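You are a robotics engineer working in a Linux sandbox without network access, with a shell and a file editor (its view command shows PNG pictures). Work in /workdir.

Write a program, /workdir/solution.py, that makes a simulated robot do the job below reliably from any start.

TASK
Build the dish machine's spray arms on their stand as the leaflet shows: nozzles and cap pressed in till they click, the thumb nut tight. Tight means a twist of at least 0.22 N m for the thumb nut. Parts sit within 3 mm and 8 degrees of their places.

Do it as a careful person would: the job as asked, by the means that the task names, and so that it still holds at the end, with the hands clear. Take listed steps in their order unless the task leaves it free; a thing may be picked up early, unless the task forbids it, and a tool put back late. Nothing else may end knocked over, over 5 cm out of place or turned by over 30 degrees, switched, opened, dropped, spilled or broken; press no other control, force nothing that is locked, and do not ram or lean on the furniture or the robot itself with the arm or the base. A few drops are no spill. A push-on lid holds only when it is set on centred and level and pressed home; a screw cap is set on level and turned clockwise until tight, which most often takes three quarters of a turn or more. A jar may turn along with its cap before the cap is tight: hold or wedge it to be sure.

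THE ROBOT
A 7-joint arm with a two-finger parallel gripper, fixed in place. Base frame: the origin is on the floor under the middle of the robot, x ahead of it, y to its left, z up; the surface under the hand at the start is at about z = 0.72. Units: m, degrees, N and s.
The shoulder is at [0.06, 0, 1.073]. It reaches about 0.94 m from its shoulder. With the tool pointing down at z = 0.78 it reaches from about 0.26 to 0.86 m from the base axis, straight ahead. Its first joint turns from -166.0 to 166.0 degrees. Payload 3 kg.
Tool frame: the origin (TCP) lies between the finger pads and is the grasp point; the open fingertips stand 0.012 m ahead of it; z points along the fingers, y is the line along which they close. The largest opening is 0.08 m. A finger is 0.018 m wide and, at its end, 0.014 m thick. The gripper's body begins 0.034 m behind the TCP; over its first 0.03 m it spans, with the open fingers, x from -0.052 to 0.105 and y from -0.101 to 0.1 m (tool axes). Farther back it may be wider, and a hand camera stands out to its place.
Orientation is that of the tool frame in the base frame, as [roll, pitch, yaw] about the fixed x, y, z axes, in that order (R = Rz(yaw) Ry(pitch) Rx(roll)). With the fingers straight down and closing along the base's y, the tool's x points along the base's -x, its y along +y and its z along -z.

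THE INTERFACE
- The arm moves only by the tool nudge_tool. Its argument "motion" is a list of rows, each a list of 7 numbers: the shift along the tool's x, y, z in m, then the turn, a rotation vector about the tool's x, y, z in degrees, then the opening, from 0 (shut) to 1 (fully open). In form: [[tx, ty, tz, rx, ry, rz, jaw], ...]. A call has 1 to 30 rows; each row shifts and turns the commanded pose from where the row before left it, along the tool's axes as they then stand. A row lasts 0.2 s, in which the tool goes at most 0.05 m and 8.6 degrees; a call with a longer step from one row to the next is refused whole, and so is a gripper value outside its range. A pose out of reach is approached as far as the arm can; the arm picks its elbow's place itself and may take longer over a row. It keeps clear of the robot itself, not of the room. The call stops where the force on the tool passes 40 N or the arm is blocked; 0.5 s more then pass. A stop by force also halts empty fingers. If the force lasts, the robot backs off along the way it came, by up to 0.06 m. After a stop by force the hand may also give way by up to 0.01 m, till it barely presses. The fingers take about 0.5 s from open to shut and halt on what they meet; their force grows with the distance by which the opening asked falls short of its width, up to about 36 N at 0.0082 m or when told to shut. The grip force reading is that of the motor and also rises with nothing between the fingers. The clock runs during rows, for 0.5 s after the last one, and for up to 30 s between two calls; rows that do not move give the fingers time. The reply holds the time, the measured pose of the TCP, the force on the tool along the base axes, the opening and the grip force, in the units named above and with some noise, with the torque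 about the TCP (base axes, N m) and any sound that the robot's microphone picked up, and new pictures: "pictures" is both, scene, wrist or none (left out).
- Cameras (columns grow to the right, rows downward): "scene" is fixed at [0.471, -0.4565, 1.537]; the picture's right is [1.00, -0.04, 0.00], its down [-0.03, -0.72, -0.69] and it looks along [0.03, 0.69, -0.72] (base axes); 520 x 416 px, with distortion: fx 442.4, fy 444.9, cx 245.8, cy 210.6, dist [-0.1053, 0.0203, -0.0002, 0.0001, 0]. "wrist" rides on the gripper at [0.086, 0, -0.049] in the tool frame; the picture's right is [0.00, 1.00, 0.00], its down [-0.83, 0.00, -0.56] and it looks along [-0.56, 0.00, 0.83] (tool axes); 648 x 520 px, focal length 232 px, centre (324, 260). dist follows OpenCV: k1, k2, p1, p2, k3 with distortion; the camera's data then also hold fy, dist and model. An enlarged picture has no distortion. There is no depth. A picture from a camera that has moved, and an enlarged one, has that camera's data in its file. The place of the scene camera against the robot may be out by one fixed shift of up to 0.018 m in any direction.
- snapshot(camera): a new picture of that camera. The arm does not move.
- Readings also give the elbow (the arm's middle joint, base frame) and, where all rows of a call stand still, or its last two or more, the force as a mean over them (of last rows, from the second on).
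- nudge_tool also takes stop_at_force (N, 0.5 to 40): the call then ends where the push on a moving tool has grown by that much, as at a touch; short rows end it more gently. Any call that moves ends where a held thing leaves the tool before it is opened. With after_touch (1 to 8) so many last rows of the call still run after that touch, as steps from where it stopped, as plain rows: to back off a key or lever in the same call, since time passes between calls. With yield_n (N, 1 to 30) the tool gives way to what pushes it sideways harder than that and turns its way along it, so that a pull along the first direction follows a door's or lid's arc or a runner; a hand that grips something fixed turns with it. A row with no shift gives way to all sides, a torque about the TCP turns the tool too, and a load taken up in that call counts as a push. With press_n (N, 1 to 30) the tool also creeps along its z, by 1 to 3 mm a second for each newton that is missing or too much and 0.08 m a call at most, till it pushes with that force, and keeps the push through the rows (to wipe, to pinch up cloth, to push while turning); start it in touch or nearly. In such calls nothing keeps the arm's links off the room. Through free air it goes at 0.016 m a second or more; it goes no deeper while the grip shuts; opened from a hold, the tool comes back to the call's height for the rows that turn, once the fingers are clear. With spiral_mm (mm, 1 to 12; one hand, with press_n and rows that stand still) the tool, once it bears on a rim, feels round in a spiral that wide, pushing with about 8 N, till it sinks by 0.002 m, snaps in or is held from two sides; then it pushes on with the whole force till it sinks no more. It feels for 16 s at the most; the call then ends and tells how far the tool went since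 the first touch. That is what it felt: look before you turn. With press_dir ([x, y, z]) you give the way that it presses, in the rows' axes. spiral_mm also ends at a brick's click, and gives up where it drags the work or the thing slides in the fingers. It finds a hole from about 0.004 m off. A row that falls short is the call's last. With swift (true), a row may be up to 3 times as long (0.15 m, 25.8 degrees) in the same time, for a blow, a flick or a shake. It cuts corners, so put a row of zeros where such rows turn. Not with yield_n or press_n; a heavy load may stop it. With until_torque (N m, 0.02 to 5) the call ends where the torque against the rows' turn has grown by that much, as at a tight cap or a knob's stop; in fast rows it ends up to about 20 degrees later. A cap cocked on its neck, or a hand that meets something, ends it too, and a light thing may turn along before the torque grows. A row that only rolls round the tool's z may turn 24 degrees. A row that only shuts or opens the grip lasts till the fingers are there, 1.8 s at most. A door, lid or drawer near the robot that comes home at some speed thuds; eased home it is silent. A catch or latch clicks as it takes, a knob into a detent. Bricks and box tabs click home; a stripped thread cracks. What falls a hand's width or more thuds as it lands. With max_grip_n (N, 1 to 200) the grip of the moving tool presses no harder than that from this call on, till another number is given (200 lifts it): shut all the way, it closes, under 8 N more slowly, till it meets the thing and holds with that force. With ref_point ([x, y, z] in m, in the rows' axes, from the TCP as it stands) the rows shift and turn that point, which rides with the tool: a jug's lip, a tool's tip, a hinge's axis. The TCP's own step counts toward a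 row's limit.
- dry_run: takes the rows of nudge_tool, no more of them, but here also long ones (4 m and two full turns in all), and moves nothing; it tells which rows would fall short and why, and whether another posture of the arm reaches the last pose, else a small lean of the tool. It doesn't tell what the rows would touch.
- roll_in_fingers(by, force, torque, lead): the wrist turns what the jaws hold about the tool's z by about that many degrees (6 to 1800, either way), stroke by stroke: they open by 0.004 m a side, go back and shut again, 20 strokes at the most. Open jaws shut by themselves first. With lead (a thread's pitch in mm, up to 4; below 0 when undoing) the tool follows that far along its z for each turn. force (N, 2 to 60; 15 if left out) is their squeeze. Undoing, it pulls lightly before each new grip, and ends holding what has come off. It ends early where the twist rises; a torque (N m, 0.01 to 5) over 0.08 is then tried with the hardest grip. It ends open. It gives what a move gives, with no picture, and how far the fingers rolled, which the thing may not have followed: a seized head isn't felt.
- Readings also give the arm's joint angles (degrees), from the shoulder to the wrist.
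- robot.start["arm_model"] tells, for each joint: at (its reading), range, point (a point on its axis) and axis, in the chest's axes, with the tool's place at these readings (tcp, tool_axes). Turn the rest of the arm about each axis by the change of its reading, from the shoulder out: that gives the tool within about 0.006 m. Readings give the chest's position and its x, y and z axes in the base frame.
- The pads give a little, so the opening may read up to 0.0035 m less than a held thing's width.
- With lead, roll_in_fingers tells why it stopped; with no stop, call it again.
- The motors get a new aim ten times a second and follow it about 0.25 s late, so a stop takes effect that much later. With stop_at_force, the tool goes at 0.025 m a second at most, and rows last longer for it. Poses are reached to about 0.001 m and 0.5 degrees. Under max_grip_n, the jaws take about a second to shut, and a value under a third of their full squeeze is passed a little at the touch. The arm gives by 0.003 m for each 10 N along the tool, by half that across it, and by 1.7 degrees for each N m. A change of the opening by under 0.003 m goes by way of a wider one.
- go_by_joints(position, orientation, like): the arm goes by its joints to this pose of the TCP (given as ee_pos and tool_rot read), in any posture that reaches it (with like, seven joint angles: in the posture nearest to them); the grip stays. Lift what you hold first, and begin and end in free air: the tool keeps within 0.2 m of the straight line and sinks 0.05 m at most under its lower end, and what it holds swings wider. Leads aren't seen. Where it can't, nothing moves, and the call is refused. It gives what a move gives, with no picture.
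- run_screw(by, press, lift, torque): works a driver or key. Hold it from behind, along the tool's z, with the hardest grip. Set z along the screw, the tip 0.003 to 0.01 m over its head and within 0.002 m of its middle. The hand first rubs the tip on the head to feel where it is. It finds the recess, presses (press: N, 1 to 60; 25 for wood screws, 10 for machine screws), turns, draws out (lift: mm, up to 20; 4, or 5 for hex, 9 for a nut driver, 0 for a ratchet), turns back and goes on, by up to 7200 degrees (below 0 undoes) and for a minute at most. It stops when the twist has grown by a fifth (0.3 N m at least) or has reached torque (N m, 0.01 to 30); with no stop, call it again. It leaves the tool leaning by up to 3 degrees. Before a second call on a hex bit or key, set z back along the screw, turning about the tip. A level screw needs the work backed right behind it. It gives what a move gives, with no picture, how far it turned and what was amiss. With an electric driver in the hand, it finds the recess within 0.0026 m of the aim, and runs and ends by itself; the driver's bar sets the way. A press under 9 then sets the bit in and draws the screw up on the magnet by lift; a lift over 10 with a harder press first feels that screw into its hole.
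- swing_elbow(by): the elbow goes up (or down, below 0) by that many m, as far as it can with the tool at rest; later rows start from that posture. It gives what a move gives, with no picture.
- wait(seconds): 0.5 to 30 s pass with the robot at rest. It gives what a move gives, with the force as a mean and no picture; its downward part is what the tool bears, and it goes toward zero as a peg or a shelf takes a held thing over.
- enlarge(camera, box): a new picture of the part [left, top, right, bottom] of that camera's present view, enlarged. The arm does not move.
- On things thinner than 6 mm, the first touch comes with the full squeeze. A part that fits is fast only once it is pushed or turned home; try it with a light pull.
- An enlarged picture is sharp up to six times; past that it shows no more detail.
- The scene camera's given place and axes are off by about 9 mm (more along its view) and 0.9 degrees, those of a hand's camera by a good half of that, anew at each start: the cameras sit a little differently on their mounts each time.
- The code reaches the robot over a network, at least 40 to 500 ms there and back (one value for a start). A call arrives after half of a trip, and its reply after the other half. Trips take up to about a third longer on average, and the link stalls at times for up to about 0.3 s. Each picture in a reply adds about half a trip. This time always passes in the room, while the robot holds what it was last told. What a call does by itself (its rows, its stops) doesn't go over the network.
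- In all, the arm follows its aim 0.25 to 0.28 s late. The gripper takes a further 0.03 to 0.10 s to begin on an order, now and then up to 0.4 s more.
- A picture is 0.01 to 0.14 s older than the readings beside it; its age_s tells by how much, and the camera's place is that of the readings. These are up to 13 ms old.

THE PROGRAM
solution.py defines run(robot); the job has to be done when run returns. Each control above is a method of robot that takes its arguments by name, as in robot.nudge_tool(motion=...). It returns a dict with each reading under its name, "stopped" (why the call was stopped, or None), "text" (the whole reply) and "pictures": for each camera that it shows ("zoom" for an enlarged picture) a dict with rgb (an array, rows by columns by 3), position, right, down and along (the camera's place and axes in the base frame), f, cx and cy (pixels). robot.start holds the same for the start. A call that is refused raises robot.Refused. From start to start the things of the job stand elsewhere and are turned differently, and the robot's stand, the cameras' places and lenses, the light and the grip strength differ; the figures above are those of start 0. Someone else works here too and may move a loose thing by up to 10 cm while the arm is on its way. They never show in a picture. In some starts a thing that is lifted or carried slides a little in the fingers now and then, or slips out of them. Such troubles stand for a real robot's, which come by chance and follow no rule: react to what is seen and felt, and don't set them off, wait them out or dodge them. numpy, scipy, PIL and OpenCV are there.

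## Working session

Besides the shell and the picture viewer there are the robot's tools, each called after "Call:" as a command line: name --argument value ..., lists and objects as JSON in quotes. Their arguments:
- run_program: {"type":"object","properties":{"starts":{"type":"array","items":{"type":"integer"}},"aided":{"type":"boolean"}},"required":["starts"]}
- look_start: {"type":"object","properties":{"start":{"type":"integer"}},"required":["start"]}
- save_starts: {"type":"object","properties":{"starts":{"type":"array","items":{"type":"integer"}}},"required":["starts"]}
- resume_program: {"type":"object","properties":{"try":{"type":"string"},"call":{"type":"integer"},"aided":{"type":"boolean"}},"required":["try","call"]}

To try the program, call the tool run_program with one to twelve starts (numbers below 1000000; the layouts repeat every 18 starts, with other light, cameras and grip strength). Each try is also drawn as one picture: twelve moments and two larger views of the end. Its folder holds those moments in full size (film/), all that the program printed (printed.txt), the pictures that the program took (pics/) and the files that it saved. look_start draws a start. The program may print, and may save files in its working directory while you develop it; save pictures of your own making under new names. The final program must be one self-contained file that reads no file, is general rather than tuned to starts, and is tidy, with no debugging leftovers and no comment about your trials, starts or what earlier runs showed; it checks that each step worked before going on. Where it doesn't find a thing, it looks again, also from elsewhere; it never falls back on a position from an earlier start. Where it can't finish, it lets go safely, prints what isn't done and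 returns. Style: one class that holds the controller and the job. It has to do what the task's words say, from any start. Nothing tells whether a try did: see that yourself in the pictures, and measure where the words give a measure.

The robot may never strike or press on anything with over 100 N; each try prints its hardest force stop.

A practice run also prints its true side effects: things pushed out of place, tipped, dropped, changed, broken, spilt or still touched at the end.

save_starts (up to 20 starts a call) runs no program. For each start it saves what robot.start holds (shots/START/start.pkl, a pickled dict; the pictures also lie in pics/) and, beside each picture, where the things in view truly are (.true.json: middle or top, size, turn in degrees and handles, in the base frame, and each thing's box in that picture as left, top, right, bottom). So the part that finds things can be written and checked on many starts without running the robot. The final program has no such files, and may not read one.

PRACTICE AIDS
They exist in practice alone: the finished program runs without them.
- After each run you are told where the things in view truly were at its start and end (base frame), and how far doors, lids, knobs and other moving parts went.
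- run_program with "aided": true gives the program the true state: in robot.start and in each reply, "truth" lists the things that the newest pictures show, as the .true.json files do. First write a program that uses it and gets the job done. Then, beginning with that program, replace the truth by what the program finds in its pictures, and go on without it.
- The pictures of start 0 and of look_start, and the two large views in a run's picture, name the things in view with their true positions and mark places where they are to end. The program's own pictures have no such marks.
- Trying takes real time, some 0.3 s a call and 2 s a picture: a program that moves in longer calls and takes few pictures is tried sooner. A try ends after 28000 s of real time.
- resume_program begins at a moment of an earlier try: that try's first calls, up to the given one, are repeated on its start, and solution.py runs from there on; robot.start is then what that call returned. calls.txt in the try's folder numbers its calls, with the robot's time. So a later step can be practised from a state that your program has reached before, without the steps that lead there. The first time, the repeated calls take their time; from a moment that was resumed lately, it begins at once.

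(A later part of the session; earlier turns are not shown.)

View /workdir/tmp/end.png

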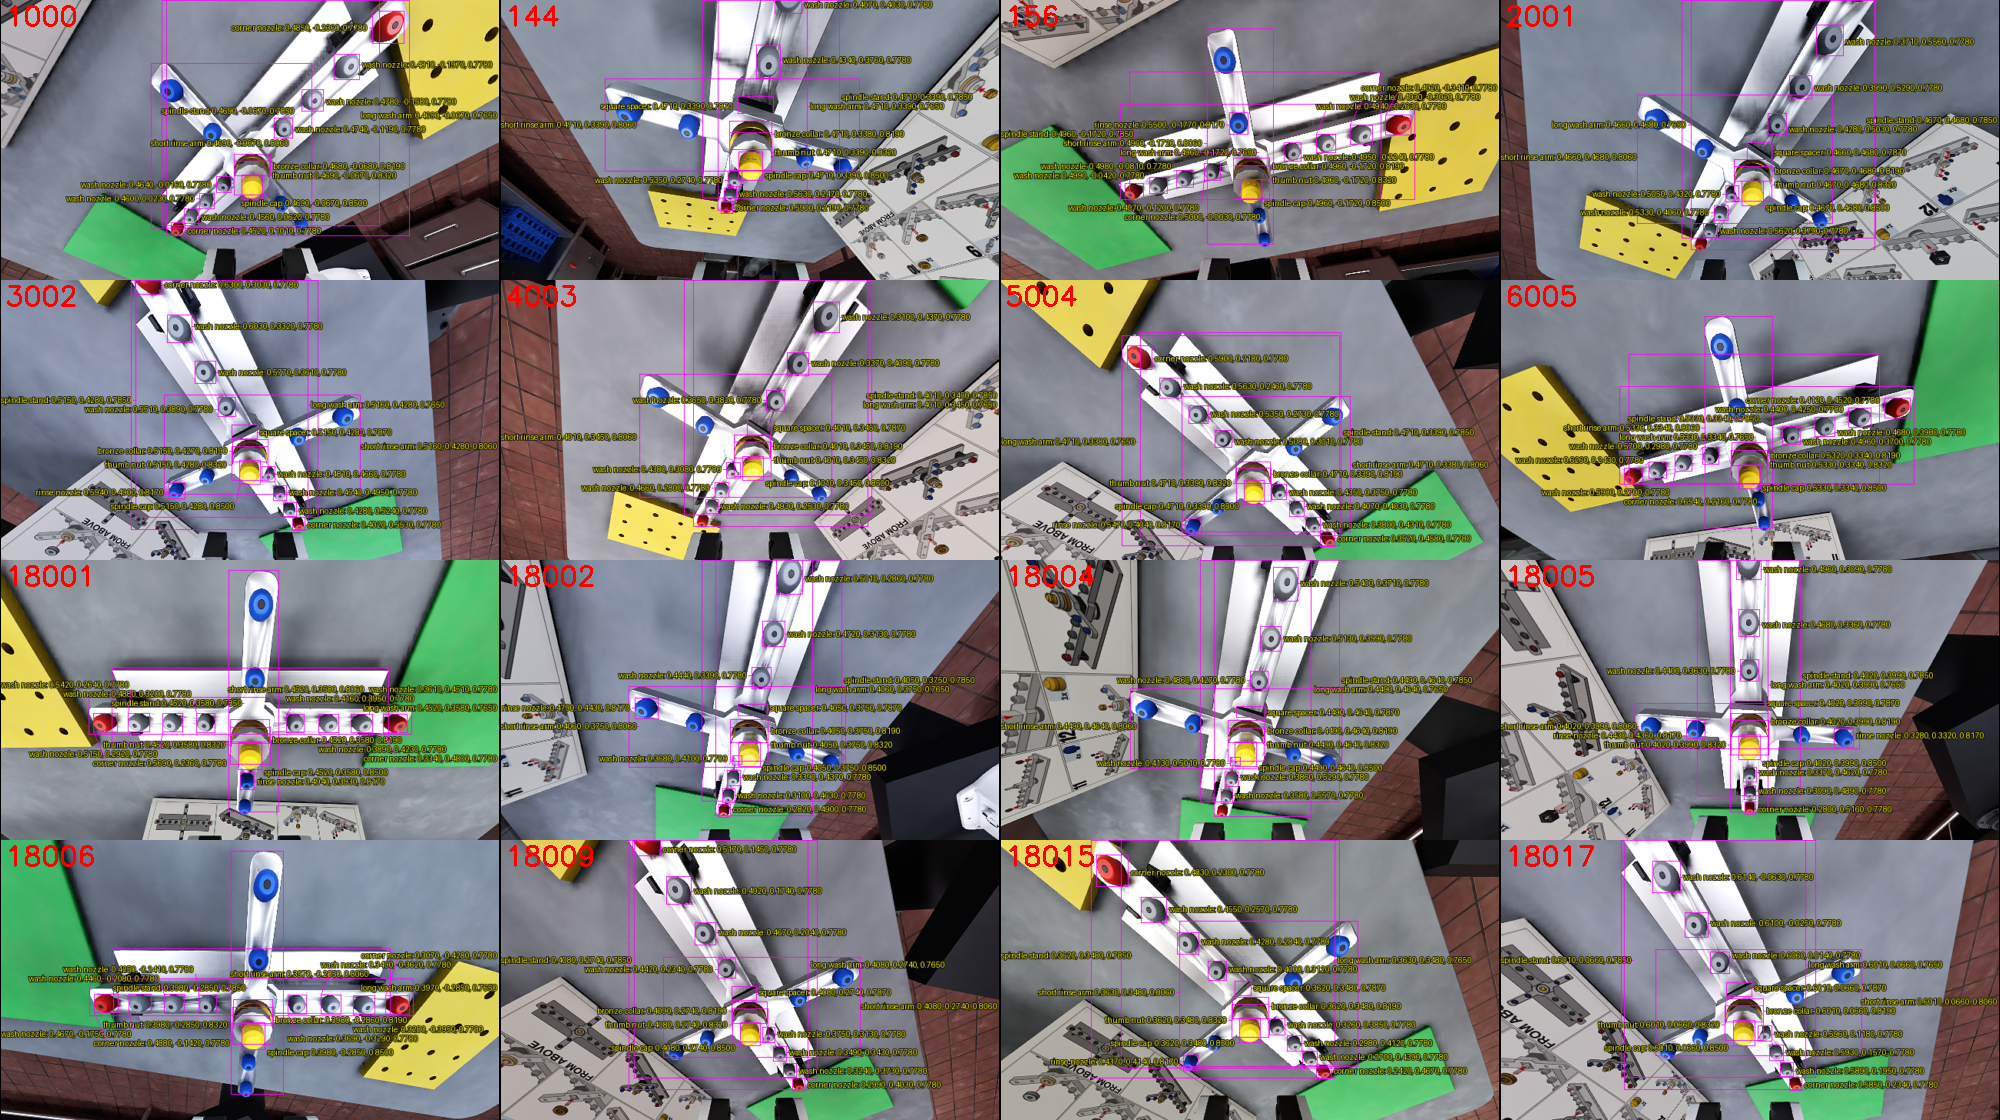

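View /workdir/tmp/srch.png

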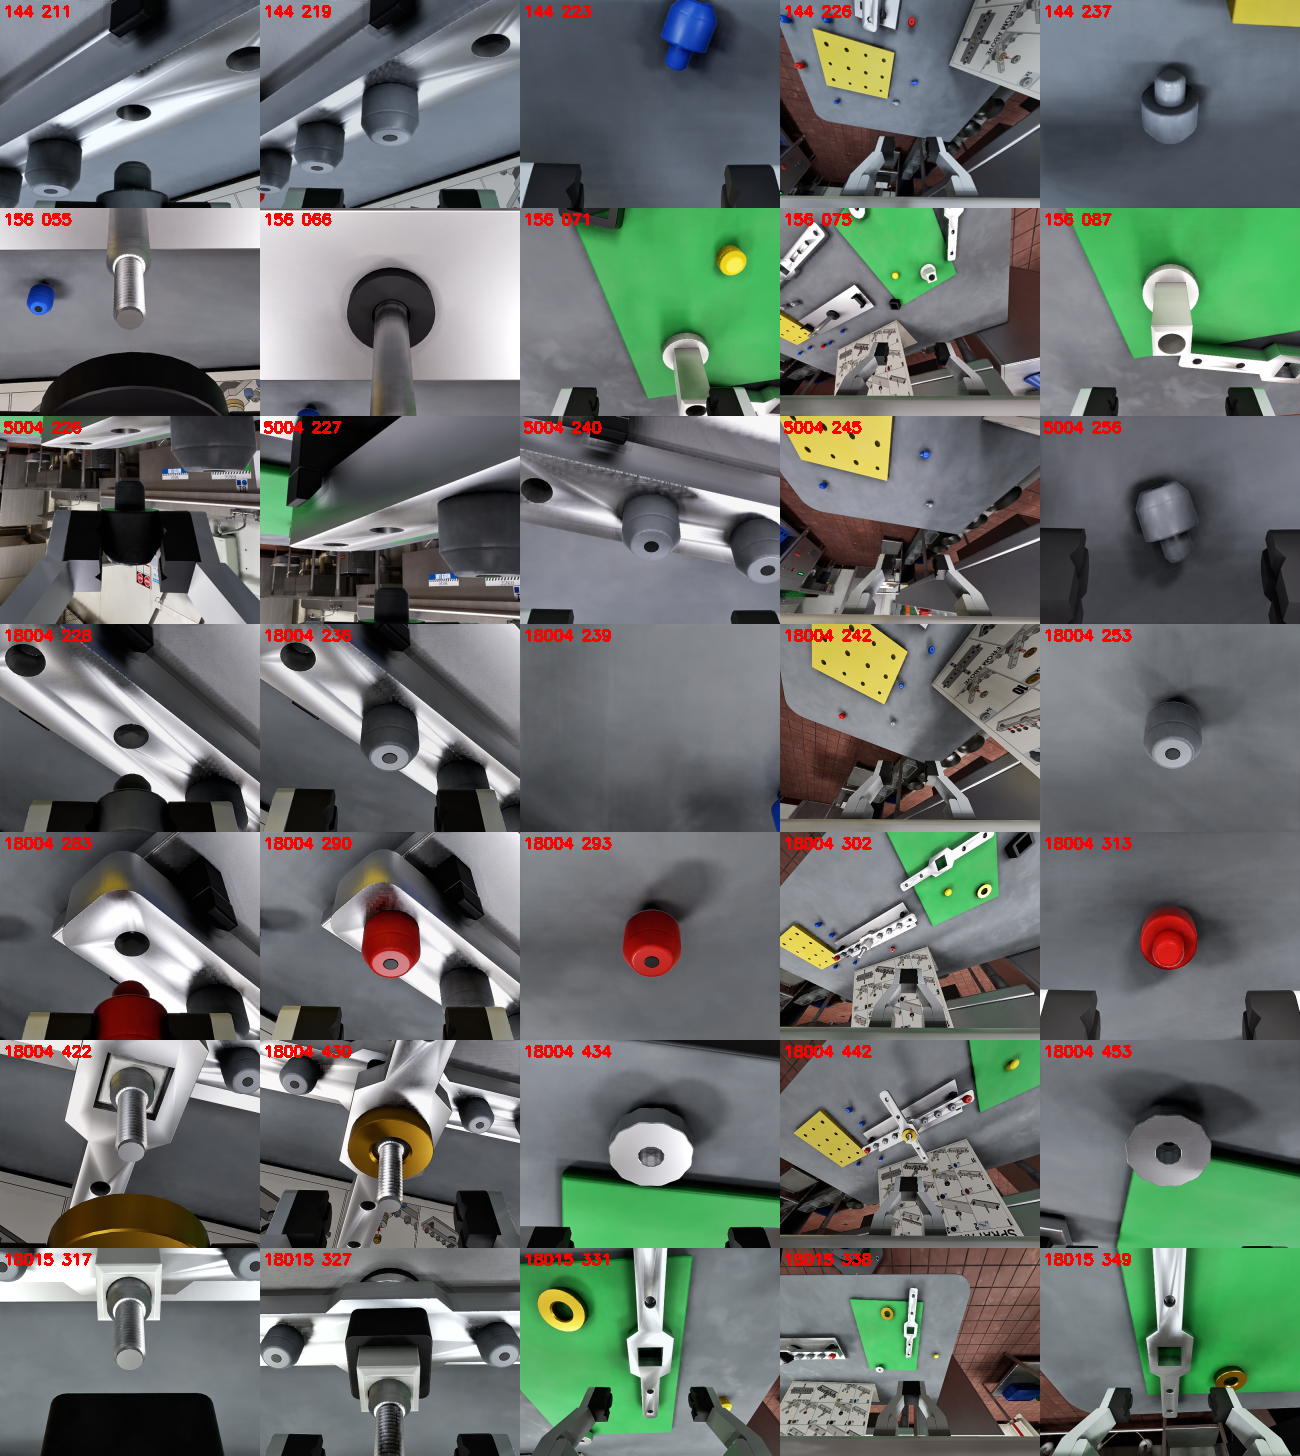

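```bash
cd /workdir && python3 - <<'E'
import glob,cv2,numpy as np,os
def tile(f,s=(150,120)):
    im=cv2.resize(cv2.imread(f),s,interpolation=cv2.INTER_AREA); cv2.putText(im,os.path.basename(f)[:3],(3,14),0,0.45,(0,0,255),2); return im
n=lambda p:int(os.path.basename(p)[:3])
T=[tile(p) for p in [p for p in sorted(glob.glob('runs/049_start5004/pics/*.png')) if n(p)<245][-24:]]
top=np.vstack([np.hstack(T[i:i+8]) for i in (0,8,16)])
Q=[p for p in sorted(glob.glob('runs/050_start18005/pics/*.png')) if 305<n(p)<335][:4]
cv2.imwrite('tmp/last.png',np.vstack([top,np.hstack([tile(p,(300,240)) for p in Q])]))
E
```

```text
(no output)
```

View /workdir/tmp/last.png

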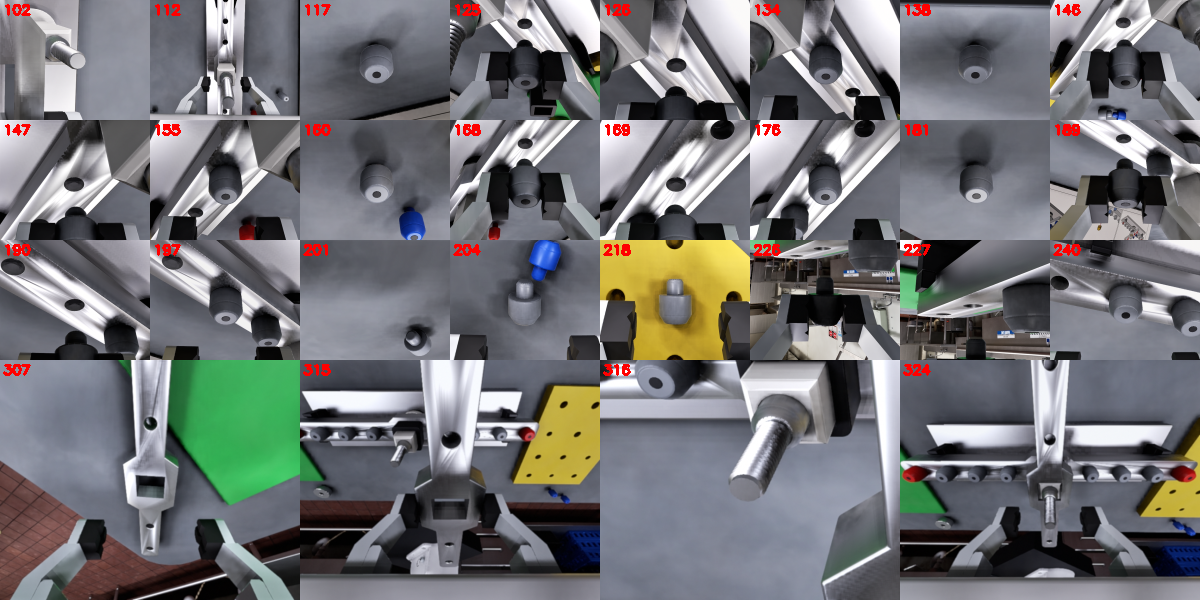

